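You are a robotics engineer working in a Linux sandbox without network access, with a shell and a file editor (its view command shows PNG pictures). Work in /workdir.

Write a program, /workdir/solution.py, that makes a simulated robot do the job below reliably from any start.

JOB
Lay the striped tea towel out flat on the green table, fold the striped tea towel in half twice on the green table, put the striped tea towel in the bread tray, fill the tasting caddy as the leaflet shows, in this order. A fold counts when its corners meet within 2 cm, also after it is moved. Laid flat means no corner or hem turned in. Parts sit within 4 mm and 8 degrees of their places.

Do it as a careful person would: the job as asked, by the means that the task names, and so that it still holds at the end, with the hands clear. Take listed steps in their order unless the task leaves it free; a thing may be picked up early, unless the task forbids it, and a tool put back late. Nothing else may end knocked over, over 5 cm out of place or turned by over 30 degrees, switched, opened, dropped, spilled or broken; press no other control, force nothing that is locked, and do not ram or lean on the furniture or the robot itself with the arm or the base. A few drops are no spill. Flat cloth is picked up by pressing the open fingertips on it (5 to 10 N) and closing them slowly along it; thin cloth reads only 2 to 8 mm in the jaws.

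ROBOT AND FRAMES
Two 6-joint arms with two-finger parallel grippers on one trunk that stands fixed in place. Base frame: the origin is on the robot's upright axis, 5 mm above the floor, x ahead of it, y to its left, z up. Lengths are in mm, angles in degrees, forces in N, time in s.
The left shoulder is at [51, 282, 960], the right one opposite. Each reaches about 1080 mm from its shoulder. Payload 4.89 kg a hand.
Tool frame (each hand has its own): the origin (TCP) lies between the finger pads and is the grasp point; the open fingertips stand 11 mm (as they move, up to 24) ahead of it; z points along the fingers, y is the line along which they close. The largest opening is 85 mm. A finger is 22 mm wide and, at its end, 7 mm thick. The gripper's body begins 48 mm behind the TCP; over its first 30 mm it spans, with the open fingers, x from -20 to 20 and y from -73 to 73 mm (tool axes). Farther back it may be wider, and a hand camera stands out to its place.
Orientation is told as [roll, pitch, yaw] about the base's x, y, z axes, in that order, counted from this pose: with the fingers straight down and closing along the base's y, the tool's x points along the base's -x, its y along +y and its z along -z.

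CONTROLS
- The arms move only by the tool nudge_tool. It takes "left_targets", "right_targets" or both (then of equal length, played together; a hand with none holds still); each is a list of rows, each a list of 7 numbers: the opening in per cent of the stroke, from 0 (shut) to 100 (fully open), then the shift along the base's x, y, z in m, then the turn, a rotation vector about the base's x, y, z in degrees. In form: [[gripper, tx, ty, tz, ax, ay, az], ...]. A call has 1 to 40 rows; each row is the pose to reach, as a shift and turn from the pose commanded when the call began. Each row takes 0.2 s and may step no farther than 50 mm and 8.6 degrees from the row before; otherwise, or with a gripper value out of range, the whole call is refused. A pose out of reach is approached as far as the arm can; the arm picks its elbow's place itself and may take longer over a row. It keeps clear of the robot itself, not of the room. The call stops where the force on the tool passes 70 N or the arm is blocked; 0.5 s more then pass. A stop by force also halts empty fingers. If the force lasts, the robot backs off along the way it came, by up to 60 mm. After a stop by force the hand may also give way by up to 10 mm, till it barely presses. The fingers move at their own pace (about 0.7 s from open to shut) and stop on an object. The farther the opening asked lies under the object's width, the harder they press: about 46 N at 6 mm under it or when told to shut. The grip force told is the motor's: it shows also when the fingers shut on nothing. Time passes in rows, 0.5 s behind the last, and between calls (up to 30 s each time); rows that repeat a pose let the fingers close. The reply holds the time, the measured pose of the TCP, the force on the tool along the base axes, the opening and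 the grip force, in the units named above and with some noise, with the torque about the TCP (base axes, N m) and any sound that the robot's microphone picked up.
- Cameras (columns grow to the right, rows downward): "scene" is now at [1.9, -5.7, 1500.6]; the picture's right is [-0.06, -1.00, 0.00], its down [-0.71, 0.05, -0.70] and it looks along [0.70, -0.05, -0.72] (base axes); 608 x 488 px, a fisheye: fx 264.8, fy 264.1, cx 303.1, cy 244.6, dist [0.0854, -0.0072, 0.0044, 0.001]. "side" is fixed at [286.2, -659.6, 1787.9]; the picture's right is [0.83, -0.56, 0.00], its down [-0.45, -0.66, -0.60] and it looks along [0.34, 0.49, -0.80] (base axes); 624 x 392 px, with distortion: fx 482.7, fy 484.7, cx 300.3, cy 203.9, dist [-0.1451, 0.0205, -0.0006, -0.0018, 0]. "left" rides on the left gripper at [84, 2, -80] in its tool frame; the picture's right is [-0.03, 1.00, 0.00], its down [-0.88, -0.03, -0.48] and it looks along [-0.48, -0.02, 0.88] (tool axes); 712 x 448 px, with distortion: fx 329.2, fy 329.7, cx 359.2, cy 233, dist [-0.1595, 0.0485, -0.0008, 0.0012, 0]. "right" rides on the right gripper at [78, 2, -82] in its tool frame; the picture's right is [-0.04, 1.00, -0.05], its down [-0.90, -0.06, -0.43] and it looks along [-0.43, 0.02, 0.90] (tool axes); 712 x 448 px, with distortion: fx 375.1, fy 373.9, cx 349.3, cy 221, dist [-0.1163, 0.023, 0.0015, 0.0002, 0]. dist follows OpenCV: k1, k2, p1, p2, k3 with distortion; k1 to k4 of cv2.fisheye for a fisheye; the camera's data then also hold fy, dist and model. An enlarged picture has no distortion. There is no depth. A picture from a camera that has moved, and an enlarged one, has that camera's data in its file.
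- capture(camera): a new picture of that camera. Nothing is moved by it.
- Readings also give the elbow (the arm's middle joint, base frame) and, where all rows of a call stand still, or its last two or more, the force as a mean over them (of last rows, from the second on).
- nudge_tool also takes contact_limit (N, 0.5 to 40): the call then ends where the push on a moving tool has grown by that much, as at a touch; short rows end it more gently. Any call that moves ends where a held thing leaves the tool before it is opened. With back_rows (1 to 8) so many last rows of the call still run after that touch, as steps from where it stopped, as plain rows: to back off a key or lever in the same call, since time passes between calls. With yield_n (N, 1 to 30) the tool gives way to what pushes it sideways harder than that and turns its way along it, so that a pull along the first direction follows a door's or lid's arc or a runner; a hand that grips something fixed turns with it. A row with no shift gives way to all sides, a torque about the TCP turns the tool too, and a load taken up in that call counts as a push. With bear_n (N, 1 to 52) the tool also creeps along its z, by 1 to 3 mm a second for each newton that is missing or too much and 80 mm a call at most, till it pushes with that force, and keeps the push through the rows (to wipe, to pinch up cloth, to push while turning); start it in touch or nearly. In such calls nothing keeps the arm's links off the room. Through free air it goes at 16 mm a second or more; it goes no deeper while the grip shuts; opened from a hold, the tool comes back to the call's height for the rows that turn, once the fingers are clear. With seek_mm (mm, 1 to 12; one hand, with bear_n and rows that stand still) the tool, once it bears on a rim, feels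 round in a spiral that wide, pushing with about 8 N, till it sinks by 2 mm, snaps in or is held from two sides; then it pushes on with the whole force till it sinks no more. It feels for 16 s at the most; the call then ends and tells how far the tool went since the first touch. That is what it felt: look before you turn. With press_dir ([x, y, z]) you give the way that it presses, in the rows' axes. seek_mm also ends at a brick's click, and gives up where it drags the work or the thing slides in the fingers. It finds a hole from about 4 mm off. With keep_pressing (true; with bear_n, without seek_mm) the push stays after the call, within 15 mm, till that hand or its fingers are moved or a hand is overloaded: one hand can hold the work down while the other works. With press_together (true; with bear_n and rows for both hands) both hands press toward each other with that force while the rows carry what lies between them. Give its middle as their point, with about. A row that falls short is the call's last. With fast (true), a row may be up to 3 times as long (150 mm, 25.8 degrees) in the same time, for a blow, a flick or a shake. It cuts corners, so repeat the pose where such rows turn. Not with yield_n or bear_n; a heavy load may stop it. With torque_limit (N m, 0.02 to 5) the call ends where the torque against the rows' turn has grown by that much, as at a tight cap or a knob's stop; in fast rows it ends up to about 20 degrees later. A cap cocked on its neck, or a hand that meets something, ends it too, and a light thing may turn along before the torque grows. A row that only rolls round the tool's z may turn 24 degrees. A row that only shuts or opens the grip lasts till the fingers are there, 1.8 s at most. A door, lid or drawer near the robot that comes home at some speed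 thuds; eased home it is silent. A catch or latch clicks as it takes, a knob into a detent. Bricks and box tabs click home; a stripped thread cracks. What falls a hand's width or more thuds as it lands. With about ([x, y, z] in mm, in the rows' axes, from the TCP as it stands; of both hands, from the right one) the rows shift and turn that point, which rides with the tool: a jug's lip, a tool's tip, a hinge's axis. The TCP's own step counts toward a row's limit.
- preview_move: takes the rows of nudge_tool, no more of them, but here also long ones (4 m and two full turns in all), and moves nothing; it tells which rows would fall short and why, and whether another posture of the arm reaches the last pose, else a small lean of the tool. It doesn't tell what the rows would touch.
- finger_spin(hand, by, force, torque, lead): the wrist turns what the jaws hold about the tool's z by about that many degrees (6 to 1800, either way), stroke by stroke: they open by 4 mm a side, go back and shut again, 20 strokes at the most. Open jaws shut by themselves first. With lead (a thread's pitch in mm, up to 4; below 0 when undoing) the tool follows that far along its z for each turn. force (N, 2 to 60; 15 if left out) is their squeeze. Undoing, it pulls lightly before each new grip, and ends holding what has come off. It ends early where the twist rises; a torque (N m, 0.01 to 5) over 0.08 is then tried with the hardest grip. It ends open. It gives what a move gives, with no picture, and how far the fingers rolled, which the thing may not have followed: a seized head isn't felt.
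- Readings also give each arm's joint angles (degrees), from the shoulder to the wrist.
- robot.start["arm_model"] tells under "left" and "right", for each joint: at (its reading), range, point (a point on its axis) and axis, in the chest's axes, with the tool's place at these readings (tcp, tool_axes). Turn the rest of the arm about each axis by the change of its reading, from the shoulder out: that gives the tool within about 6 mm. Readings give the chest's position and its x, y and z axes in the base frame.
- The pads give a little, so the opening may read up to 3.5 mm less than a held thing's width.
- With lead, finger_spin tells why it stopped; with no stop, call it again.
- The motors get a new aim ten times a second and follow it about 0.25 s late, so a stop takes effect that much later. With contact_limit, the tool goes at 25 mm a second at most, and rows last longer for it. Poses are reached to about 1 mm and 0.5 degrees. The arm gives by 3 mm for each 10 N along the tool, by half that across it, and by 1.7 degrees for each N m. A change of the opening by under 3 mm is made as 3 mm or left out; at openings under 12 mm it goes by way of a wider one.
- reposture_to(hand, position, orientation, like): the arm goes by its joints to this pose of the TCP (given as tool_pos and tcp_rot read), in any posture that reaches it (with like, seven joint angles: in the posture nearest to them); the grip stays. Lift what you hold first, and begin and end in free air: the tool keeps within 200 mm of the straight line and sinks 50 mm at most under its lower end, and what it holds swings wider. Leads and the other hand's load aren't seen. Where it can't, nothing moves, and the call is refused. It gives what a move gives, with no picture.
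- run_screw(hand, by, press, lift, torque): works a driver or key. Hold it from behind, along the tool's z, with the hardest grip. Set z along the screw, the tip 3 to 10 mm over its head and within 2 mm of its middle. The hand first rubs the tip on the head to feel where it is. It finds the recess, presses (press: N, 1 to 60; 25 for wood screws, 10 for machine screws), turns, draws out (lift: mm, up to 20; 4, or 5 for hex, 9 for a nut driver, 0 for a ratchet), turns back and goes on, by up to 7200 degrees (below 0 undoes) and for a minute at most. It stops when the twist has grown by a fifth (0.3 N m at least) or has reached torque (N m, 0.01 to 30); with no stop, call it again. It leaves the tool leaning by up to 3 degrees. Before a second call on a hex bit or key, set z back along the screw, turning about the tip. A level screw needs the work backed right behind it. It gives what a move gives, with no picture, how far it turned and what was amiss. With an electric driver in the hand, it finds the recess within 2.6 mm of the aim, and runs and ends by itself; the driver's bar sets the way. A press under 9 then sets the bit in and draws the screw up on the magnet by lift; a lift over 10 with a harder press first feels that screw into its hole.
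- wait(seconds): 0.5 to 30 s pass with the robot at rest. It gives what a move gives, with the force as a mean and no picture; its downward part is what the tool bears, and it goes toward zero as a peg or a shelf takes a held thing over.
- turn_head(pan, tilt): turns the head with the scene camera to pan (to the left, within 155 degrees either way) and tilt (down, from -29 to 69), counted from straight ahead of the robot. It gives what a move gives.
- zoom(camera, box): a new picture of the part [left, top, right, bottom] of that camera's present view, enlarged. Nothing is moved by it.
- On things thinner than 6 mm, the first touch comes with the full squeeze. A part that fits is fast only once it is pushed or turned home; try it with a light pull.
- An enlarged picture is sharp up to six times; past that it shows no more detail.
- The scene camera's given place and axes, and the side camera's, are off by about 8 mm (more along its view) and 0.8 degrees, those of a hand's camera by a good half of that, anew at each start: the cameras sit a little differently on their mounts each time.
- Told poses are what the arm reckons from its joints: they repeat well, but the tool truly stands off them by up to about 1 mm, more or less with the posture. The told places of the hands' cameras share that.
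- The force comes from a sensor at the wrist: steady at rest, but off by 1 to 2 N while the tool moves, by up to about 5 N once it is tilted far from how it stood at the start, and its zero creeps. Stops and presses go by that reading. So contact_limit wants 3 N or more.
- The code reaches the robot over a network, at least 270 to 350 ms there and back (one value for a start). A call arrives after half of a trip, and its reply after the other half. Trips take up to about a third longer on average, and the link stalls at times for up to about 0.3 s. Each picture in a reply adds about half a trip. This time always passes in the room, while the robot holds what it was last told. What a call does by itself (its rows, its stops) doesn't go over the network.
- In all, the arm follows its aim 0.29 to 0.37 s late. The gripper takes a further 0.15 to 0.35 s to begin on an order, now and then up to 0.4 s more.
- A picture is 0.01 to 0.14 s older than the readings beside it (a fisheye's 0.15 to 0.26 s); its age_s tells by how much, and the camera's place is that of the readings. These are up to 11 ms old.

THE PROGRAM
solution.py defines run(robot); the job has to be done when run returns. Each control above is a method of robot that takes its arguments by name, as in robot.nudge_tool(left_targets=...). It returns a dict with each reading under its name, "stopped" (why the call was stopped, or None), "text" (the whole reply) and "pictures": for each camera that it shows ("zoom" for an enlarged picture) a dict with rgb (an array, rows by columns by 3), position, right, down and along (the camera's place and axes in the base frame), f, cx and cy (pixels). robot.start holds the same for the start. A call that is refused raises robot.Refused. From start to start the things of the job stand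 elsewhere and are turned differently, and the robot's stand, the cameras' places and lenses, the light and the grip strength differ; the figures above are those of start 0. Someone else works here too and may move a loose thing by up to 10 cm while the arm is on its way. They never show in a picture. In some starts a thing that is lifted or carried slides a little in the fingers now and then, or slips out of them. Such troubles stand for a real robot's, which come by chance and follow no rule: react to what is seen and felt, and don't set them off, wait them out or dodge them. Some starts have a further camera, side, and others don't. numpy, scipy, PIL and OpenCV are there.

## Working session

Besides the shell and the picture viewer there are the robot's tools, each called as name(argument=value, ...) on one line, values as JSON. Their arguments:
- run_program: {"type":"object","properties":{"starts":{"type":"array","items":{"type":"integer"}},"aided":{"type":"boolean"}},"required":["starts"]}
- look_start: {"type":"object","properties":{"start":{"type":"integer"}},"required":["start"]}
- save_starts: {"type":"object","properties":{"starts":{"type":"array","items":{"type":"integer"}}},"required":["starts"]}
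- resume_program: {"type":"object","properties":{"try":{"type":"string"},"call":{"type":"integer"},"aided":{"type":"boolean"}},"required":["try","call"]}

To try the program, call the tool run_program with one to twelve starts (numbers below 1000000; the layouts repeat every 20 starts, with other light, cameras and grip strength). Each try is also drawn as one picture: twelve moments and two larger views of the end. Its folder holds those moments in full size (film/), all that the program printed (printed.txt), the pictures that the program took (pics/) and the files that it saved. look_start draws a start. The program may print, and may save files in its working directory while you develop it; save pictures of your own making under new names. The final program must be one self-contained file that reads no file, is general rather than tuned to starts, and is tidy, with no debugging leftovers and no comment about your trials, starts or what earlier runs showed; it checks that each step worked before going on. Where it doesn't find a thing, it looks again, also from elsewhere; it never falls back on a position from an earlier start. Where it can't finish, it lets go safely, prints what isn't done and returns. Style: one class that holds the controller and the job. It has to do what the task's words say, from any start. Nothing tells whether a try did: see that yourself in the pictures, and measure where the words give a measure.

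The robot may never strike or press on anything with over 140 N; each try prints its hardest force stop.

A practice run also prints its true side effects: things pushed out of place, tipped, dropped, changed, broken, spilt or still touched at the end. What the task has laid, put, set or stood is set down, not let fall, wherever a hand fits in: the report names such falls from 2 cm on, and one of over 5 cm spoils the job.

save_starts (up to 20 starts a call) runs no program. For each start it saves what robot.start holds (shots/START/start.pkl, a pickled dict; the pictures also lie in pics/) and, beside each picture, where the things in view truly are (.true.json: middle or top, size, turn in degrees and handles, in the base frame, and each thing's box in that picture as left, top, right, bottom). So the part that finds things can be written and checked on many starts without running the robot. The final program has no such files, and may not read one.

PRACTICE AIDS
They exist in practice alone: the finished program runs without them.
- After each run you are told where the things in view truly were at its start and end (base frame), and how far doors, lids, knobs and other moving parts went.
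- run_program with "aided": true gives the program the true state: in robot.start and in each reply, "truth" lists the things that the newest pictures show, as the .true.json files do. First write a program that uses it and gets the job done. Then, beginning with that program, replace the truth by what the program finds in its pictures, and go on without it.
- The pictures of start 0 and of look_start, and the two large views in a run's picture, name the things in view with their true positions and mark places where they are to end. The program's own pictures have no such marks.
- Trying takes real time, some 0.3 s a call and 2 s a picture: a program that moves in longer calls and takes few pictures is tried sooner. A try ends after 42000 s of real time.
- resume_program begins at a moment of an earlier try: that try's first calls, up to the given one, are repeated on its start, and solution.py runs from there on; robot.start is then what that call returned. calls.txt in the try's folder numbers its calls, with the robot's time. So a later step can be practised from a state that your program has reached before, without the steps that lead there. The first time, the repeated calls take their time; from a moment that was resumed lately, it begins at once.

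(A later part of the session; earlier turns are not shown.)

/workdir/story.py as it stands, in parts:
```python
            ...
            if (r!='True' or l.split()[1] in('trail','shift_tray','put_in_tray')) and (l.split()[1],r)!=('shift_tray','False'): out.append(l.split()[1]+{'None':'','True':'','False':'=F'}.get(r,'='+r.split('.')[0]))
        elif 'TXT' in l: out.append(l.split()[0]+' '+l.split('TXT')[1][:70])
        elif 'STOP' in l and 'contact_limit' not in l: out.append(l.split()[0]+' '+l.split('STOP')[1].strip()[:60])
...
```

run_program(starts=[45,46,48,49,50,51], aided=true)

```text
start 45: the program ran to its end; ended at 1189 s after 404 calls; force stops 1, the hardest at 99 N; side effects: none; picture: runs/050_start45/film.png
truly, at the start (base frame, mm): striped tea towel middle [730.0, -36.0, 765.0], its own corners [[772.0, -72.0, 808.0], [836.0, -70.0, 744.0], [629.0, -57.0, 744.0], [678.0, -13.0, 765.0]], 19% lying open; green table top [875.0, -6.0, 743.0], turned -94.0 degrees; bread tray top [828.0, 199.0, 748.0], turned -120.0 degrees; strawberry jam jar middle [933.0, -146.0, 763.0], turned -164.0 degrees; spoon pot middle [625.0, -157.0, 765.0], turned 139.0 degrees; marmalade jar middle [657.0, -365.0, 763.0], turned 164.0 degrees; spoon pot middle [907.0, -307.0, 765.0], turned 138.0 degrees; blueberry jam jar middle [680.0, -272.0, 763.0], turned -160.0 degrees; spoon pot middle [917.0, -388.0, 765.0], turned 153.0 degrees; tasting caddy middle [799.0, -334.0, 753.0], turned -77.0 degrees; plain mini bagel middle [625.0, -481.0, 755.0], turned -144.0 degrees; cocoa mini bagel middle [704.0, -509.0, 755.0], turned -69.0 degrees; dowel middle [798.0, -560.0, 818.0], turned -140.0 degrees; dowel middle [828.0, -596.0, 818.0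], turned -140.0 degrees; green tea mini bagel middle [616.0, -599.0, 755.0], turned 86.0 degrees; plain mini bagel middle [698.0, -607.0, 755.0], turned 162.0 degrees
truly, at the end (base frame, mm): striped tea towel middle [871.0, -78.0, 746.0], its own corners [[980.0, 57.0, 744.0], [928.0, -189.0, 747.0], [659.0, -178.0, 747.0], [747.0, 99.0, 745.0]], 71% lying open; green table top [875.0, -6.0, 743.0], turned -94.0 degrees; bread tray top [835.0, 232.0, 748.0], turned -120.0 degrees; strawberry jam jar middle [601.0, -392.0, 763.0], turned -178.0 degrees; spoon pot middle [611.0, -322.0, 765.0], turned 125.0 degrees; marmalade jar middle [657.0, -365.0, 763.0], turned 164.0 degrees; spoon pot middle [709.0, -410.0, 765.0], turned 131.0 degrees; blueberry jam jar middle [683.0, -304.0, 763.0], turned -143.0 degrees; spoon pot middle [917.0, -388.0, 765.0], turned 153.0 degrees; green tea mini bagel middle [616.0, -599.0, 755.0], turned 86.0 degrees; plain mini bagel middle [625.0, -481.0, 755.0], turned -144.0 degrees; collar middle [605.0, -696.0, 751.0], turned 125.0 degrees; cocoa mini bagel middle [704.0, -509.0, 755.0], turned -69.0 degrees; plain mini bagel middle [698.0, -607.0, 755.0], turned 162.0 degrees; dowel middle [798.0, -560.0, 818.0], turned -140.0 degrees; dowel middle [828.0, -596.0, 818.0], turned -140.0 degrees
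Stopped, since dev time limit. Not done: lay the towel flat; fold it twice; put it in the bread tray; fill the tasting caddy.

start 46: the program ran to its end; ended at 1375 s after 458 calls; force stops 0; side effects: none; picture: runs/050_start46/film.png
truly, at the start (base frame, mm): striped tea towel middle [750.0, 72.0, 756.0], its own corners [[868.0, 100.0, 738.0], [740.0, 210.0, 738.0], [691.0, 166.0, 738.0], [790.0, -46.0, 769.0]], 25% lying open; green table top [877.0, 37.0, 737.0], turned -91.0 degrees; bread tray top [743.0, 317.0, 742.0], turned -92.0 degrees; strawberry jam jar middle [649.0, -196.0, 757.0], turned 129.0 degrees; spoon pot middle [911.0, -146.0, 759.0], turned 160.0 degrees; marmalade jar middle [917.0, -308.0, 757.0], turned -177.0 degrees; spoon pot middle [692.0, -153.0, 759.0], turned 175.0 degrees; blueberry jam jar middle [934.0, -251.0, 757.0], turned -136.0 degrees; spoon pot middle [651.0, -343.0, 759.0], turned 157.0 degrees; plain mini bagel middle [662.0, -450.0, 749.0], turned -148.0 degrees; tasting caddy middle [814.0, -287.0, 747.0], turned -89.0 degrees; bread tray middle [743.0, 317.0, 752.0], turned -92.0 degrees; cocoa mini bagel middle [769.0, -478.0, 749.0], turned -100.0 degrees; green tea mini bagel middle [639.0, -570.0, 749.0], turned 22.0 degrees
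truly, at the end (base frame, mm): striped tea towel middle [847.0, 25.0, 743.0], its own corners [[940.0, -109.0, 750.0], [1023.0, 143.0, 738.0], [623.0, 91.0, 738.0], [691.0, -24.0, 740.0]], 55% lying open; green table top [877.0, 37.0, 737.0], turned -91.0 degrees; bread tray top [743.0, 317.0, 742.0], turned -92.0 degrees; strawberry jam jar middle [649.0, -196.0, 757.0], turned 129.0 degrees; spoon pot middle [941.0, -368.0, 759.0], turned 105.0 degrees; marmalade jar middle [917.0, -308.0, 757.0], turned -177.0 degrees; spoon pot middle [632.0, -280.0, 759.0], turned 166.0 degrees; blueberry jam jar middle [934.0, -251.0, 757.0], turned -136.0 degrees; spoon pot middle [651.0, -343.0, 759.0], turned 157.0 degrees; green tea mini bagel middle [639.0, -570.0, 749.0], turned 22.0 degrees; plain mini bagel middle [662.0, -450.0, 749.0], turned -148.0 degrees; collar middle [689.0, -682.0, 745.0], turned -172.0 degrees; plain mini bagel middle [755.0, -560.0, 749.0], turned -163.0 degrees; cocoa mini bagel middle [769.0, -478.0, 749.0], turned -100.0 degrees
Stopped, since dev time limit. Not done: lay the towel flat; fold it twice; put it in the bread tray; fill the tasting caddy.

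start 48: the program ran to its end; ended at 1262 s after 462 calls; force stops 0; side effects: none; picture: runs/050_start48/film.png
truly, at the start (base frame, mm): striped tea towel middle [746.0, 143.0, 756.0], its own corners [[779.0, 180.0, 735.0], [713.0, 240.0, 735.0], [708.0, 189.0, 735.0], [730.0, 151.0, 801.0]], 19% lying open; green table top [865.0, 149.0, 734.0], turned -84.0 degrees; bread tray top [839.0, 434.0, 739.0], turned -80.0 degrees; strawberry jam jar middle [763.0, -53.0, 757.0], turned -166.0 degrees; spoon pot middle [836.0, -3.0, 760.0], turned 158.0 degrees; marmalade jar middle [692.0, -131.0, 757.0], turned -141.0 degrees; spoon pot middle [991.0, -39.0, 760.0], turned -170.0 degrees; blueberry jam jar middle [670.0, -247.0, 757.0], turned -155.0 degrees; spoon pot middle [977.0, -155.0, 760.0], turned -150.0 degrees; plain mini bagel middle [710.0, -378.0, 746.0], turned -93.0 degrees; tasting caddy middle [843.0, -178.0, 746.0], turned -72.0 degrees; cocoa mini bagel middle [799.0, -381.0, 746.0], turned -64.0 degrees
truly, at the end (base frame, mm): striped tea towel middle [715.0, 116.0, 731.0], its own corners [[579.0, -60.0, 690.0], [546.0, 220.0, 669.0], [879.0, 287.0, 761.0], [937.0, 23.0, 740.0]], 84% lying open; green table top [865.0, 149.0, 734.0], turned -84.0 degrees; bread tray top [839.0, 434.0, 739.0], turned -80.0 degrees; strawberry jam jar middle [730.0, -205.0, 757.0], turned -176.0 degrees; spoon pot middle [731.0, -275.0, 760.0], turned 142.0 degrees; marmalade jar middle [692.0, -131.0, 757.0], turned -141.0 degrees; spoon pot middle [643.0, -185.0, 760.0], turned -171.0 degrees; blueberry jam jar middle [670.0, -247.0, 757.0], turned -155.0 degrees; spoon pot middle [977.0, -155.0, 760.0], turned -150.0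 degrees; green tea mini bagel middle [701.0, -490.0, 746.0], turned 94.0 degrees; collar middle [708.0, -589.0, 743.0], turned -141.0 degrees; folded yellow t-shirt middle [684.0, 739.0, 783.0]; folded yellow t-shirt middle [688.0, 735.0, 763.0]; plain mini bagel middle [710.0, -378.0, 746.0], turned -93.0 degrees; folded yellow t-shirt middle [687.0, 743.0, 744.0]
Stopped, since dev time limit. Not done: lay the towel flat; fold it twice; put it in the bread tray; fill the tasting caddy.

start 49: the program ran to its end; ended at 1457 s after 495 calls; force stops 0; side effects: none; picture: runs/050_start49/film.png
truly, at the start (base frame, mm): striped tea towel middle [781.0, -25.0, 768.0], its own corners [[867.0, -9.0, 746.0], [777.0, 74.0, 745.0], [735.0, -33.0, 745.0], [807.0, -13.0, 806.0]], 19% lying open; green table top [876.0, 36.0, 744.0], turned -90.0 degrees; bread tray top [833.0, 290.0, 749.0], turned -103.0 degrees; strawberry jam jar middle [658.0, -263.0, 766.0], turned -161.0 degrees; spoon pot middle [978.0, -167.0, 769.0], turned -168.0 degrees; marmalade jar middle [693.0, -345.0, 766.0], turned 147.0 degrees; spoon pot middle [980.0, -223.0, 769.0], turned -173.0 degrees; blueberry jam jar middle [749.0, -153.0, 766.0], turned 174.0 degrees; spoon pot middle [926.0, -363.0, 769.0], turned 169.0 degrees; plain mini bagel middle [651.0, -436.0, 756.0], turned -110.0 degrees; bread tray middle [833.0, 290.0, 758.0], turned -103.0 degrees; green tea mini bagel middle [647.0, -563.0, 756.0], turned 82.0 degrees; cocoa mini bagel middle [767.0, -474.0, 756.0], turned -51.0 degrees; tasting caddy middle [832.0, -286.0, 756.0], turned -141.0 degrees; plain mini bagel middle [790.0, -558.0, 756.0], turned -140.0 degrees; dowel middle [904.0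, -490.0, 822.0], turned -167.0 degrees
truly, at the end (base frame, mm): striped tea towel middle [831.0, 25.0, 748.0], its own corners [[1017.0, -128.0, 746.0], [1006.0, 133.0, 752.0], [680.0, 205.0, 751.0], [606.0, -77.0, 748.0]], 84% lying open; green table top [876.0, 36.0, 744.0], turned -90.0 degrees; bread tray top [835.0, 305.0, 749.0], turned -103.0 degrees; strawberry jam jar middle [658.0, -263.0, 766.0], turned -161.0 degrees; spoon pot middle [608.0, -308.0, 769.0], turned 128.0 degrees; marmalade jar middle [693.0, -345.0, 766.0], turned 147.0 degrees; spoon pot middle [712.0, -242.0, 769.0], turned -170.0 degrees; blueberry jam jar middle [629.0, -370.0, 766.0], turned 157.0 degrees; spoon pot middle [926.0, -363.0, 769.0], turned 169.0 degrees; green tea mini bagel middle [647.0, -563.0, 756.0], turned 82.0 degrees; plain mini bagel middle [651.0, -436.0, 756.0], turned -110.0 degrees; collar middle [658.0, -662.0, 752.0], turned 178.0 degrees; cocoa mini bagel middle [767.0, -474.0, 756.0], turned -51.0 degrees; plain mini bagel middle [790.0, -558.0, 756.0], turned -140.0 degrees; collar middle [685.0, -763.0, 752.0], turned -163.0 degrees; folded yellow t-shirt middle [817.0, 613.0, 793.0]
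Stopped, since dev time limit. Not done: lay the towel flat; fold it twice; put it in the bread tray; fill the tasting caddy.

start 50: the program ran to its end; ended at 1229 s after 450 calls; force stops 0; side effects: none; picture: runs/050_start50/film.png
truly, at the start (base frame, mm): striped tea towel middle [790.0, -7.0, 759.0], its own corners [[894.0, -24.0, 739.0], [862.0, -93.0, 739.0], [637.0, -25.0, 739.0], [741.0, 52.0, 760.0]], 21% lying open; green table top [874.0, 30.0, 738.0], turned -93.0 degrees; bread tray top [880.0, 292.0, 743.0], turned -99.0 degrees; strawberry jam jar middle [619.0, -113.0, 759.0], turned 172.0 degrees; spoon pot middle [924.0, -352.0, 761.0], turned 155.0 degrees; marmalade jar middle [664.0, -339.0, 759.0], turned 163.0 degrees; spoon pot middle [911.0, -229.0, 761.0], turned -173.0 degrees; blueberry jam jar middle [938.0, -106.0, 759.0], turned -179.0 degrees; spoon pot middle [622.0, -213.0, 761.0], turned -159.0 degrees; plain mini bagel middle [662.0, -508.0, 750.0], turned -130.0 degrees; tasting caddy middle [797.0, -301.0, 749.0], turned -80.0 degrees; bread tray middle [880.0, 292.0, 753.0], turned -99.0 degrees; cocoa mini bagel middle [761.0, -499.0, 750.0], turned -81.0 degrees; green tea mini bagel middle [626.0, -587.0, 750.0], turned 96.0 degrees; dowel middle [867.0, -522.0, 815.0], turned -171.0 degrees; plain mini bagel middle [748.0, -579.0, 750.0], turned 168.0 degrees
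truly, at the end (base frame, mm): striped tea towel middle [793.0, 0.0, 740.0], its own corners [[583.0, -128.0, 739.0], [601.0, 147.0, 745.0], [1008.0, 129.0, 744.0], [980.0, -155.0, 740.0]], 94% lying open; green table top [874.0, 30.0, 738.0], turned -93.0 degrees; bread tray top [880.0, 292.0, 743.0], turned -99.0 degrees; strawberry jam jar middle [945.0, -290.0, 759.0], turned 92.0 degrees; spoon pot middle [924.0, -352.0, 761.0], turned 155.0 degrees; marmalade jar middle [664.0, -339.0, 759.0], turned 163.0 degrees; spoon pot middle [643.0, -278.0, 761.0], turned -172.0 degrees; blueberry jam jar middle [603.0, -362.0, 759.0], turned 168.0 degrees; spoon pot middle [592.0, -287.0, 761.0], turned -159.0 degrees; green tea mini bagel middle [626.0, -587.0, 750.0], turned 96.0 degrees; plain mini bagel middle [662.0, -508.0, 750.0], turned -130.0 degrees; collar middle [592.0, -720.0, 746.0], turned 167.0 degrees; plain mini bagel middle [748.0, -579.0, 750.0], turned 168.0 degrees; cocoa mini bagel middle [761.0, -499.0, 750.0], turned -81.0 degrees; collar middle [587.0, -820.0, 746.0], turned 157.0 degrees
Stopped, since dev time limit. Not done: lay the towel flat; fold it twice; put it in the bread tray; fill the tasting caddy.

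start 51: the program ran to its end; ended at 1337 s after 457 calls; force stops 0; side effects: none; picture: runs/050_start51/film.png
truly, at the start (base frame, mm): striped tea towel middle [740.0, 143.0, 761.0], its own corners [[847.0, 173.0, 742.0], [702.0, 237.0, 740.0], [665.0, 146.0, 750.0], [774.0, 183.0, 768.0]], 18% lying open; green table top [859.0, 172.0, 739.0], turned -84.0 degrees; bread tray top [821.0, 489.0, 744.0], turned -81.0 degrees; strawberry jam jar middle [720.0, -10.0, 761.0], turned 158.0 degrees; spoon pot middle [836.0, 35.0, 763.0], turned 136.0 degrees; marmalade jar middle [730.0, -253.0, 761.0], turned 178.0 degrees; spoon pot middle [942.0, -155.0, 763.0], turned -166.0 degrees; blueberry jam jar middle [639.0, -179.0, 761.0], turned -148.0 degrees; spoon pot middle [952.0, -218.0, 763.0], turned -138.0 degrees; bread tray middle [821.0, 489.0, 754.0], turned -81.0 degrees; plain mini bagel middle [674.0, -335.0, 750.0], turned -132.0 degrees; cocoa mini bagel middle [758.0, -377.0, 750.0], turned -12.0 degrees; green tea mini bagel middle [698.0, -464.0, 750.0], turned 82.0 degrees; tasting caddy middle [840.0, -165.0, 750.0], turned -91.0 degrees; plain mini bagel middle [823.0, -454.0, 750.0], turned 171.0 degrees; dowel middle [986.0, -390.0, 813.0], turned 167.0 degrees
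truly, at the end (base frame, mm): striped tea towel middle [796.0, 127.0, 743.0], its own corners [[691.0, -77.0, 740.0], [559.0, 179.0, 740.0], [944.0, 306.0, 750.0], [964.0, 24.0, 770.0]], 83% lying open; green table top [859.0, 172.0, 739.0], turned -84.0 degrees; bread tray top [821.0, 489.0, 744.0], turned -81.0 degrees; strawberry jam jar middle [710.0, -146.0, 761.0], turned 150.0 degrees; spoon pot middle [663.0, -239.0, 763.0], turned 122.0 degrees; marmalade jar middle [730.0, -253.0, 761.0], turned 178.0 degrees; spoon pot middle [942.0, -155.0, 763.0], turned -166.0 degrees; blueberry jam jar middle [639.0, -179.0, 761.0], turned -148.0 degrees; spoon pot middle [952.0, -218.0, 763.0], turned -138.0 degrees; green tea mini bagel middle [698.0, -464.0, 750.0], turned 82.0 degrees; collar middle [707.0, -587.0, 746.0], turned 157.0 degrees; plain mini bagel middle [674.0, -335.0, 750.0], turned -132.0 degrees; folded yellow t-shirt middle [734.0, 739.0, 788.0]; collar middle [715.0, -721.0, 746.0], turned 160.0 degrees; collar middle [772.0, -633.0, 746.0], turned -151.0 degrees; cocoa mini bagel middle [758.0, -377.0, 750.0], turned -12.0 degrees
Stopped, since dev time limit. Not done: lay the towel flat; fold it twice; put it in the bread tray; fill the tasting caddy.
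```

```bash
cd /workdir; python3 story.py 050 touch hang over | cut -c1-3800
```

```text
050_start45 real=4534 shift_tray see_things [01] see_things [03] take_tip=left trail [05] take_tip=right taut:397/2.4/2.4 [07] hem?:179/0.37/0.0/0.9/3 take_tip=left taut:288/1.5/2.4 [09] hem?:71/-0.43/0.0/0.0/0 take_tip=right taut:397/1.5/2.4 [11] hem?:204/1.0/0.03/0.99/1 take_tip=right taut:356/1.5/1.5 [13] hem?:340/0.99/0.0/0.84/1 take_tip=left taut:210/2.4/1.5 [15] hem?:228/0.98/0.0/0.98/5 fetch_corner=F unfurl [16] spread?:401/341/233/238/2.3/0.45/1.4 hem?:224/0.98/0.0/0.99/5 hem?:224/0.98/0.0/0.99/5 take_tip=left trail [18] take_tip=right taut:381/1.5/2.4 [20] hem?:183/0.95/0.0/1.0/0 take_tip=right taut:251/1.5/1.5 [22] hem?:243/0.98/0.0/0.93/6 fetch_corner=F unfurl [23] spread?:336/305/238/254/0.1/0.39/1.4 hem?:237/0.98/0.0/0.94/6 hem?:237/0.98/0.0/0.94/6 corner:20/3.0 corner:1.26/28 sweep sweep [24] hem?:240/0.98/0.0/0.94/6 rub take_overhang=F lay_out [26] hem?:218/0.99/0.24/0.67/3 hem?:218/0.99/0.24/0.67/3 #297 stopped in row 4 (left hand): the force on the tool passed i #298  stops so far: 1, the hardest at 99 N
 slide=F take_tip unfurl #299  stops so far: 1, the hardest at 99 N
 [27] #302  stops so far: 1, the hardest at 99 N
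 #303  stops so far: 1, the hardest at 99 N
 #304  stops so far: 1, the hardest at 99 N
 #305  stops so far: 1, the hardest at 99 N
 #306  stops so far: 1, the hardest at 99 N
 #307  stops so far: 1, the hardest at 99 N
 #308  stops so far: 1, the hardest at 99 N
 #309  stops so far: 1, the hardest at 99 N
 #310  stops so far: 1, the hardest at 99 N
 #311  stops so far: 1, the hardest at 99 N
 take_tip=right #312  stops so far: 1, the hardest at 99 N
 #313  stops so far: 1, the hardest at 99 N
 #314  stops so far: 1, the hardest at 99 N
 #316  stops so far: 1, the hardest at 99 N
 trail #317  stops so far: 1, the hardest at 99 N
 [29] take_tip #319  stops so far: 1, the hardest at 99 N
 [30] take_tip #321  stops so far: 1, the hardest at 99 N
 [31] take_tip fetch_corner=F #323  stops so far: 1, the hardest at 99 N
 #324  stops so far: 1, the hardest at 99 N
 #325  stops so far: 1, the hardest at 99 N
 #326  stops so far: 1, the hardest at 99 N
 unfurl #327  stops so far: 1, the hardest at 99 N
 [32] #330  stops so far: 1, the hardest at 99 N
 #331  stops so far: 1, the hardest at 99 N
 #332  stops so far: 1, the hardest at 99 N
 #333  stops so far: 1, the hardest at 99 N
 #334  stops so far: 1, the hardest at 99 N
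 #335  stops so far: 1, the hardest at 99 N
 #336  stops so far: 1, the hardest at 99 N
 #337  stops so far: 1, the hardest at 99 N
 #338  stops so far: 1, the hardest at 99 N
 #339  stops so far: 1, the hardest at 99 N
 take_tip=left #340  stops so far: 1, the hardest at 99 N
 #341  stops so far: 1, the hardest at 99 N
 #343  stops so far: 1, the hardest at 99 N
 trail #344  stops so far: 1, the hardest at 99 N
 [34] #346  stops so far: 1, the hardest at 99 N
 #347  stops so far: 1, the hardest at 99 N
 #348  stops so far: 1, the hardest at 99 N
 #349  stops so far: 1, the hardest at 99 N
 #350  stops so far: 1, the hardest at 99 N
 #351  stops so far: 1, the hardest at 99 N
 #352  stops so far: 1, the hardest at 99 N
 #353  stops so far: 1, the hardest at 99 N
 #354  stops so far: 1, the hardest at 99 N
 take_tip=right #355  stops so far: 1, the hardest at 99 N
 taut:297/2.0/2.4 #358  stops so far: 1, the hardest at 99 N
 #359  stops so far: 1, the hardest at 99 N
 #360  stops so far: 1, the hardest at 99 N
 #361  stops so far: 1, the hardest at 99 N
 #362  stops so far: 1, the hardest at 99 N
 #363  stops so far: 1, the hardest at 99 N
 [36] hem?:228/0.73/0.0/0.98/0 #365  stops so far: 1, the hardest at 99 N
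 #366  stops so far: 1, the hardest at 99 N
 #367  stops so far: 1, the hardest at 99 N
 #368  stops so far: 1, the hardest at 99 N
 #369  stops so far: 1, the hardest at 99 N
 #370  stops so far: 1, the hardest at 99 N
 #371  stops so far: 1, the hardest at 99 N
 #372  stops so far: 1, the hardest at 99 N
 #373  stops so far: 1, the hardest at 99 N
 take_tip=left #374  stops so far: 1, the hardest at 99 N
 taut:293/1.5/2.4 #377  stops so far: 1, the hardest at 99 N
 #378  stops so far: 1, the hardest at 99 N
 #379  stops so far: 1, the hardest at 99 N
 #380  stops so far: 1, the hardest at 99 N
 #381  stops so far: 1, the hardest at 99 N
 #382  stops so far: 1, the hardest at 99 N
 [38] hem?:214/0.96/0.0/0.9/1 #384  stops so far: 1, the hardest at 99 N
 #385  stops so far: 1, the hardest at 99 N
 #386  stops so far: 1, the hardest at 99 N
 #387  stops so far: 1, the hardest at 99 N
 #388  stops so far: 1, the hardest at 99 N
 #389  stops so far: 1, the hardest at 99 N
 #390  stops so far: 1, the hardest at 99 N
 #391  stops so far: 1, the hardest at 99 N
 #392  stops so far: 1, the hardest at 99 N
 take_tip=right #393  stops so far: 1, the hardest at 99 N
 taut:250/1.5/1.5 #396  stops so far: 1, the hardest at 99 N
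 #397  stops so far: 1, the hardest at 99 N
 #398  stops so far: 1, the hardest at 99 N
 #399  stops so far: 1, the hardest at 99 N
 #400  stops so far: 1, the hardest at 99 N
 [40] hem?:279/0.98/0.0/1.0/6 fetch_corner=F #402  stops so far: 1, the hardest at 99 N
 #403  stops so far: 1, the hardest at 99 N
 unfurl #404  stops so far: 1, the hardest at 99 N
 

050_start46 real=5594 [01] see_things [03] hem?:185/0.96/0.0/0.89/4 hem?:185/0.96/0.0/0.89/4 take_tip=right trail [05] take_tip=left taut:310/2.4/2.4 [07] hem?:56/0.8/0.0/0.94/2 take_tip=right taut:325/2.4/1.7 [09] hem?:200/1.0/0.0/1.0/0 take_tip=left taut:245/1.9/1.7 [11] hem?:155/0.94/0.0/0.99/3 take_tip=right taut:345/1.9/1.7 [13] hem?:398/1.0/0.0/0.76/2 take_tip=left taut:217/1.7/1.7 [15] hem?:164/0.97/0.0/1.0/4 take_tip=right taut:351/1.7/1.7 unfurl [17] take_tip=right trail [19] take_tip=left taut:397/3.6/1.9 [21] hem?:207/0.98/0.15/0.99/2 take_tip=left taut:239/1.7/1.9 [23] hem?:183/0.86/0.0/0.93/4 take_tip=right taut:360/1.7/1.9 [25] hem?:345/0.99/0.0/0.94/2 take_tip=left taut:194/1.7/1.9 [27] hem?:214/0.94/0.0/0.99/5 take_tip=right taut:347/1.7/1.7 [29] hem?:268/1.0/0.0/0.97/2 take_tip=left taut:250/1.7/1.7 unfurl [31] spread?:7972/426/7914/251/-85/0.31/1.4 hem?:189/0.94/0.0/0.98/4 hem?:189/0.94/0.0/0.98/4 take_tip=left trail [33] take_tip=right taut:397/2.4/2.4 [35] hem?:269/0.95/0.0/0.99/1 take_tip=left taut:177/1.7/2.4 [37] hem?:189/0.9/0.0/0.96/4 take_tip=right taut:360/1.7/1.7 [39] hem?:335/0.99/0.0/0.94/1 take_tip=left taut:243/1.7/1.7 [41] hem?:195/0.95/0.0/0.99/5 take_tip=right taut:356/1.7/1.7 [43] hem?:341/1.0/0.0/0.92/1 take_tip=left taut:244/1.7/1.7 unfurl 

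050_start48 real=4287 [01] see_things [03] hem?:159/0.87/0.0/0.98/4 hem?:159/0.87/0.0/0.98/4 take_tip=left trail [05] take_tip=right taut:364/2.8/1.9 [07] hem?:65/0.19/0.0/0.29/0 take_tip=left taut:220/1.9/1.9 [09] take_tip=right taut:380/1.9/2.5 [11] hem?:216/0.99/0.0/0.82/1 take_tip=right taut:256/1.9/1.6 [13] hem?:292/0.99/0.0/1.0/6 fetch_corner=F unfurl [14] hem?:287/0.99/0.0/1.0/6 hem?:287/0.99/0.0/1.0/6 corner:11/28 corner:2.96/31 sweep sweep [15] hem?:289/0.99/0.0/1.0/6 rub lay_out [18] rub [19] spread?:394/397/284/295/1.41/0.39/1.4 rub [20] square={'low': corner:0.49/6.0 corner:14/42 corner:6.17/8.15 corner:4.45/9.0 sweep [21] corner:0.6/7.0 corner:14/43 corner:6.3/8.0 corner:3.8/9.0 spread?:400/403/292/292/0.78/0.32/1.0 hem?:278/1.0/0.0/1.0/6 rub take_overhang=F lay_out [23] rub [24] spread?:396/391/289/296/0.43/0.35/1.4 rub [25] square={'low': corner:0.55/7.0 corner:10/40 corner:5.44/9.15 corner:3.41/10 sweep [26] corner:0.62/6.0 corner:9.49/38 corner:5.88/9.0 corner:3.6/9.0 spread?:405/402/296/288/0.24/0.33/1.0 hem?:285/1.0/0.0/1.0/6 rub lay_out [29] rub [30] spread?:361/359/291/295/-0.12/0.39/1.4 hem?:288/1.0/0.0/1.0/6 hem?:288/1.0/0.0/1.0/6 corner:6.92/30 corner:2.44/29 sweep sweep [31] hem?:290/1.0/0.0/0.98/6 rub lay_out [34] rub [35] spread?:352/365/295/291/-0.69/0.42/1.4 hem?:287/1.0/0.0/1.0/6 hem?:287/1.0/0.0/1.0/6 corner:1.0/30 corner:0.79/31 sweep sweep [36] hem?:288/1.0/0.0/1.0/6 take_tip=right trail [38] take_tip=left taut:397/1.9/1.6 [40] hem?:245/1.0/0.11/0.97/1 take_tip=right taut:240/1.9/1.6 [42] hem?:302/0.96/0.0/0.99/6 fetch_corner=F unfurl [43] spread?:351/415/310/231/-0.77/0.51/1.4 hem?:296/0.96/0.0/1.0/6 hem?:296/0.96/0.0/1.0/6 corner:2.04/31 corner:3.03/7.0 sweep [44] hem?:296/0.96/0.0/1.0/6 rub lay_out [47] rub [48] spread?:354/358/286/297/-3.01/0.38/1.4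 hem?:285/1.0/0.0/1.0/6 hem?:285/1.0/0.0/1.0/6 corner:3.61/32 corner:5.08/32 sweep sweep [49] hem?:290/1.0/0.0/0.99/6 rub lay_out 

050_start49 real=5376 shift_tray see_things [01] see_things [03] hem?:187/0.9/0.15/0.77/2 hem?:187/0.9/0.15/0.77/2 take_tip=right trail [05] take_tip=left taut:374/1.7/4.0 [07] hem?:100/0.91/0.0/0.97/1 take_tip=right taut:179/1.7/1.7 [09] hem?:229/1.0/0.0/1.0/4 take_tip=left taut:397/2.3/1.7 [11] hem?:286/0.93/0.1/1.0/1 take_tip=left taut:256/1.7/1.7 [13] hem?:208/0.96/0.0/1.0/5 take_tip=right taut:397/1.7/2.3 [15] hem?:227/0.92/0.0/0.92/2 take_tip=right taut:260/1.7/1.7 unfurl [17] hem?:125/0.95/0.0/1.0/3 hem?:125/0.95/0.0/1.0/3 take_tip=right trail [19] take_tip=left taut:397/1.7/2.1 [21] hem?:221/1.0/0.22/0.84/3 take_tip=right taut:253/1.7/1.7 [23] hem?:200/0.92/0.0/0.99/4 take_tip=left taut:364/1.7/1.7 [25] hem?:412/1.0/0.0/0.81/2 take_tip=right taut:244/1.7/1.7 [27] hem?:258/0.94/0.0/0.99/6 fetch_corner=F unfurl [28] hem?:260/0.94/0.0/0.99/6 hem?:260/0.94/0.0/0.99/6 corner:7.0/1.6 corner:5.78/5.15 hem?:260/0.94/0.0/0.99/6 rub lay_out [31] rub [32] spread?:388/362/282/294/-1.58/0.53/1.4 hem?:286/1.0/0.0/0.99/6 hem?:286/1.0/0.0/0.99/6 corner:5.43/4.0 corner:4.59/4.0 hem?:286/1.0/0.0/0.99/6 rub take_overhang=F lay_out [34] rub [35] spread?:338/336/287/290/-2.38/0.42/1.4 hem?:284/1.0/0.0/0.99/6 hem?:284/1.0/0.0/0.99/6 corner:5.51/4.0 corner:3.41/30 sweep [36] hem?:285/1.0/0.0/0.99/6 take_tip=right trail [38] take_tip=left taut:397/1.7/1.7 [40] hem?:257/0.98/0.15/0.96/1 take_tip=right taut:199/1.7/1.7 [42] hem?:206/0.98/0.0/1.0/4 take_tip=left taut:369/1.7/1.7 [44] hem?:397/1.0/0.09/0.77/2 take_tip=right taut:253/1.7/1.7 [46] hem?:148/0.94/0.0/1.0/3 take_tip=left taut:340/1.7/1.7 [48] hem?:374/1.0/0.0/0.9/2 take_tip=right taut:238/1.7/1.7 unfurl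 

050_start50 real=4282 [01] carry_part=F see_things [03] take_tip=right trail [05] take_tip=left taut:397/1.5/3.3 [07] hem?:270/0.95/0.18/0.82/3 take_tip=right taut:215/1.5/1.5 [09] hem?:281/0.99/0.0/0.99/6 fetch_corner=F unfurl [10] spread?:360/423/295/225/-2.49/0.33/1.4 hem?:277/0.97/0.0/1.0/6 hem?:277/0.97/0.0/1.0/6 corner:3.34/30 corner:9.13/11 sweep [11] hem?:277/0.97/0.0/1.0/6 rub take_overhang=F lay_out [13] rub [14] hem?:274/1.0/0.0/1.0/6 hem?:274/1.0/0.0/1.0/6 corner:2.2/6.0 corner:7.64/29 sweep [15] hem?:274/1.0/0.0/1.0/6 rub take_overhang=F lay_out [17] rub [18] hem?:276/1.0/0.0/1.0/6 hem?:276/1.0/0.0/1.0/6 corner:1.99/6.0 corner:6.97/31 sweep [19] hem?:276/1.0/0.0/1.0/6 take_tip=left trail [21] hem?:122/0.96/0.0/0.93/2 take_tip=right taut:397/1.5/1.5 [23] hem?:266/0.99/0.16/0.99/2 take_tip=left taut:165/1.5/1.5 [25] hem?:176/0.99/0.0/0.99/4 take_tip=right taut:348/1.5/1.5 [27] hem?:401/1.0/0.0/0.83/1 take_tip=left taut:397/1.5/1.5 [29] hem?:277/0.97/0.08/0.9/1 take_tip=right taut:187/1.5/2.1 [31] hem?:294/0.99/0.0/0.95/6 fetch_corner=F unfurl [32] spread?:365/425/303/205/-6.86/0.47/1.4 hem?:293/0.99/0.0/0.97/6 hem?:293/0.99/0.0/0.97/6 corner:15/29 corner:7.16/5.0 sweep [33] hem?:293/0.99/0.0/0.98/6 rub take_overhang=F lay_out [35] rub [36] spread?:339/389/300/242/-5.38/0.84/1.4 hem?:296/1.0/0.0/0.99/6 hem?:296/1.0/0.0/0.99/6 corner:13/7.0 corner:4.29/32 sweep sweep [37] hem?:301/1.0/0.0/0.99/6 rub take_overhang=F lay_out [39] rub [40] spread?:349/382/294/282/-2.32/0.55/1.4 hem?:295/1.0/0.0/0.99/6 hem?:295/1.0/0.0/0.99/6 corner:6.3/6.0 corner:2.28/30 sweep [41] hem?:295/1.0/0.0/0.99/6 take_tip=right trail [43] take_tip=left taut:397/2.4/1.5 [45] hem?:172/0.42/0.0/0.98/3 take_tip=left taut:223/2.1/1.5 [47] hem?:288/1.0/0.0/1.0/6 fetch_corner=F unfurl 

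050_start51 real=4654 [01] see_things [02] #57 stopped in row 10 (right hand): the held thing left the tool carry_part=F see_things [04] take_tip=right trail [06] take_tip=left taut:397/1.6/2.9 [08] hem?:265/1.0/0.1/0.91/2 take_tip=right taut:338/1.6/1.6 [10] hem?:404/0.99/0.0/0.82/2 take_tip=left taut:397/1.6/1.6 [12] hem?:205/1.0/0.07/0.86/3 take_tip=right taut:175/1.6/1.6 [14] hem?:281/1.0/0.0/0.9/6 fetch_corner=F unfurl [15] rub [16] spread?:366/420/290/175/-5.64/0.63/1.4 hem?:264/0.99/0.0/0.89/7 hem?:264/0.99/0.0/0.89/7 take_tip=right trail [18] take_tip=left taut:397/2.3/1.6 [20] hem?:115/0.85/0.0/0.87/0 take_tip=left taut:230/1.6/1.6 [22] hem?:290/1.0/0.0/0.88/6 fetch_corner=F unfurl [23] rub [24] spread?:400/403/293/288/-0.57/0.35/1.4 rub [25] rub [26] rub [27] rub [28] square={'low': corner:8.56/31 corner:1.95/8.0 corner:4.97/8.0 corner:1.0/30 sweep sweep [29] corner:7.69/31 corner:1.07/8.0 corner:5.18/8.0 corner:1.0/30 spread?:385/411/295/289/-1.08/0.42/1.0 hem?:295/1.0/0.0/0.99/6 rub take_overhang=F lay_out [31] rub [32] spread?:363/361/294/287/0.79/0.48/1.4 hem?:288/1.0/0.0/1.0/6 hem?:288/1.0/0.0/1.0/6 corner:11/7.3 corner:2.5/8.0 hem?:288/1.0/0.0/1.0/6 rub take_overhang=F lay_out [34] rub [35] spread?:350/354/295/285/0.89/0.5/1.4 hem?:290/1.0/0.0/0.99/6 hem?:290/1.0/0.0/0.99/6 corner:9.19/8.0 corner:2.68/9.0 hem?:290/1.0/0.0/0.99/6 take_tip=right trail [37] take_tip=left taut:397/2.3/1.6 [39] hem?:163/0.97/0.0/0.97/0 take_tip=left taut:366/1.6/1.6 [41] hem?:248/1.0/0.0/1.0/1 take_tip=right taut:327/1.6/1.6 [43] hem?:65/0.97/0.0/0.92/2 take_tip=left taut:300/1.6/1.6 [45] take_tip=right taut:302/1.6/2.0 [47] hem?:304/1.0/0.0/0.87/0 take_tip=left taut:219/1.6/2.0 unfurl 
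```

```bash
cd /workdir; sed -i "s/        elif 'TXT' in l: out/        elif 'TXT' in l and 'TXT stops so far' not in l: out/" story.py; cat m.py; d=runs/050_start48; ls $d | grep png | tr '\n' ' '; python3 m.py v/a.png 5 330 $(ls $d/see1[3-9]*.png $d/see2[0-9]*.png $d/see3[0-2]*.png); grep "^TC" $d/log.txt | sed -n 13,36p
```

```text
#!/usr/bin/env python3
# montage: m.py out cols height files...
import sys,cv2,numpy as np
out,cols,H=sys.argv[1],int(sys.argv[2]),int(sys.argv[3])
ims=[]
for f in sys.argv[4:]:
    im=cv2.imread(f); 
    if im is None: continue
    im=cv2.resize(im,(int(im.shape[1]*H/im.shape[0]),H),interpolation=cv2.INTER_AREA if H<im.shape[0] else cv2.INTER_CUBIC)
    p=f.split('/'); cv2.putText(im,(p[1][:14]+' ' if p[0]=='runs' else '')+p[-1][:-4],(3,13),0,.45,(255,0,255),1); ims.append(im)
rows=[np.hstack(ims[i:i+cols]) for i in range(0,len(ims),cols)]
W=max(r.shape[1] for r in rows)
cv2.imwrite(out,np.vstack([np.pad(r,((0,0),(0,W-r.shape[1]),(0,0))) for r in rows]))
film.png see01_top.png see02_top.png see03_top.png see04_hang.png see05_one.png see06_taut.png see07_one.png see08_taut.png see09_one.png see10_taut.png see11_one.png see12_taut.png see13_one.png see14_top.png see15_top.png see16_over.png see17_hang.png see18_top.png see19_top.png see20_top.png see21_top.png see22_over.png see23_top.png see24_top.png see25_top.png see26_top.png see27_over.png see28_hang.png see29_top.png see30_top.png see31_top.png see32_over.png see33_hang.png see34_top.png see35_top.png see36_top.png see37_hang.png see38_one.png see39_taut.png see40_one.png see41_taut.png see42_one.png see43_top.png see44_top.png see45_over.png see46_hang.png see47_top.png see48_top.png see49_top.png see50_over.png see51_hang.png TC one [[371, -114, 64], [413, 127, 1], [155, 155, 2], [109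, -129, 1]] [0.71, 804.0]
TC top [[337, -123, 4], [412, 126, 1], [155, 155, 2], [109, -129, 1]] [0.71, 768.0]
TC top [[337, -123, 4], [412, 126, 1], [155, 156, 3], [109, -129, 1]] [0.71, 768.0]
TC over [[187, -109, 4], [223, 148, 1], [-10, 143, -25], [-22, -143, -27]]
TC hang [[76, -123, 83], [71, 140, 76], [64, 138, 474], [58, -128, 479]]
TC top [[-8, -140, -61], [2, 127, -79], [319, 145, 7], [335, -138, 11]] [0.79, 750.0]
TC top [[27, -144, 1], [14, 127, 2], [405, 147, 7], [425, -136, 11]] [0.92, 750.0]
TC top [[22, -135, 1], [14, 143, 2], [414, 147, 7], [427, -137, 10]] [0.94, 750.0]
TC top [[20, -134, 1], [14, 143, 2], [414, 147, 7], [427, -137, 10]] [0.94, 750.0]
TC over [[-9, -139, -37], [-5, 133, -49], [350, 143, 7], [359, -140, 10]]
TC top [[-3, -138, -35], [-5, 133, -51], [350, 143, 7], [359, -141, 10]] [0.86, 750.0]
TC top [[25, -139, 1], [19, 136, 2], [414, 138, 7], [420, -144, 10]] [0.92, 750.0]
TC top [[18, -137, 1], [13, 143, 2], [416, 140, 7], [422, -141, 10]] [0.94, 750.0]
TC top [[15, -137, 1], [13, 143, 2], [416, 140, 7], [422, -141, 10]] [0.95, 750.0]
TC over [[1, -140, -49], [-5, 135, -57], [343, 139, 7], [345, -144, 10]]
TC hang [[65, -143, 426], [51, 134, 426], [86, 147, 100], [83, -130, 86]]
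TC top [[275, -142, 3], [271, 135, 10], [-11, 150, -41], [-2, -135, -57]] [0.76, 752.0]
TC top [[384, -142, 3], [377, 139, 11], [68, 148, 5], [60, -136, 12]] [0.84, 753.0]
TC top [[334, -102, 3], [336, 175, 13], [40, 218, 3], [3, -62, 13]] [0.81, 757.0]
TC over [[280, -154, 3], [250, 126, 12], [-11, 124, -54], [-19, -149, -49]]
TC hang [[85, -141, 91], [87, 136, 102], [65, 126, 429], [43, -133, 443]]
TC top [[-2, -148, -46], [-10, 134, -40], [284, 130, 6], [306, -144, 33]] [0.79, 767.0]
TC top [[50, -149, 1], [58, 132, 2], [381, 124, 6], [388, -153, 33]] [0.86, 767.0]
TC top [[47, -149, 1], [57, 132, 2], [381, 124, 6], [388, -153, 33]] [0.86, 767.0]
```

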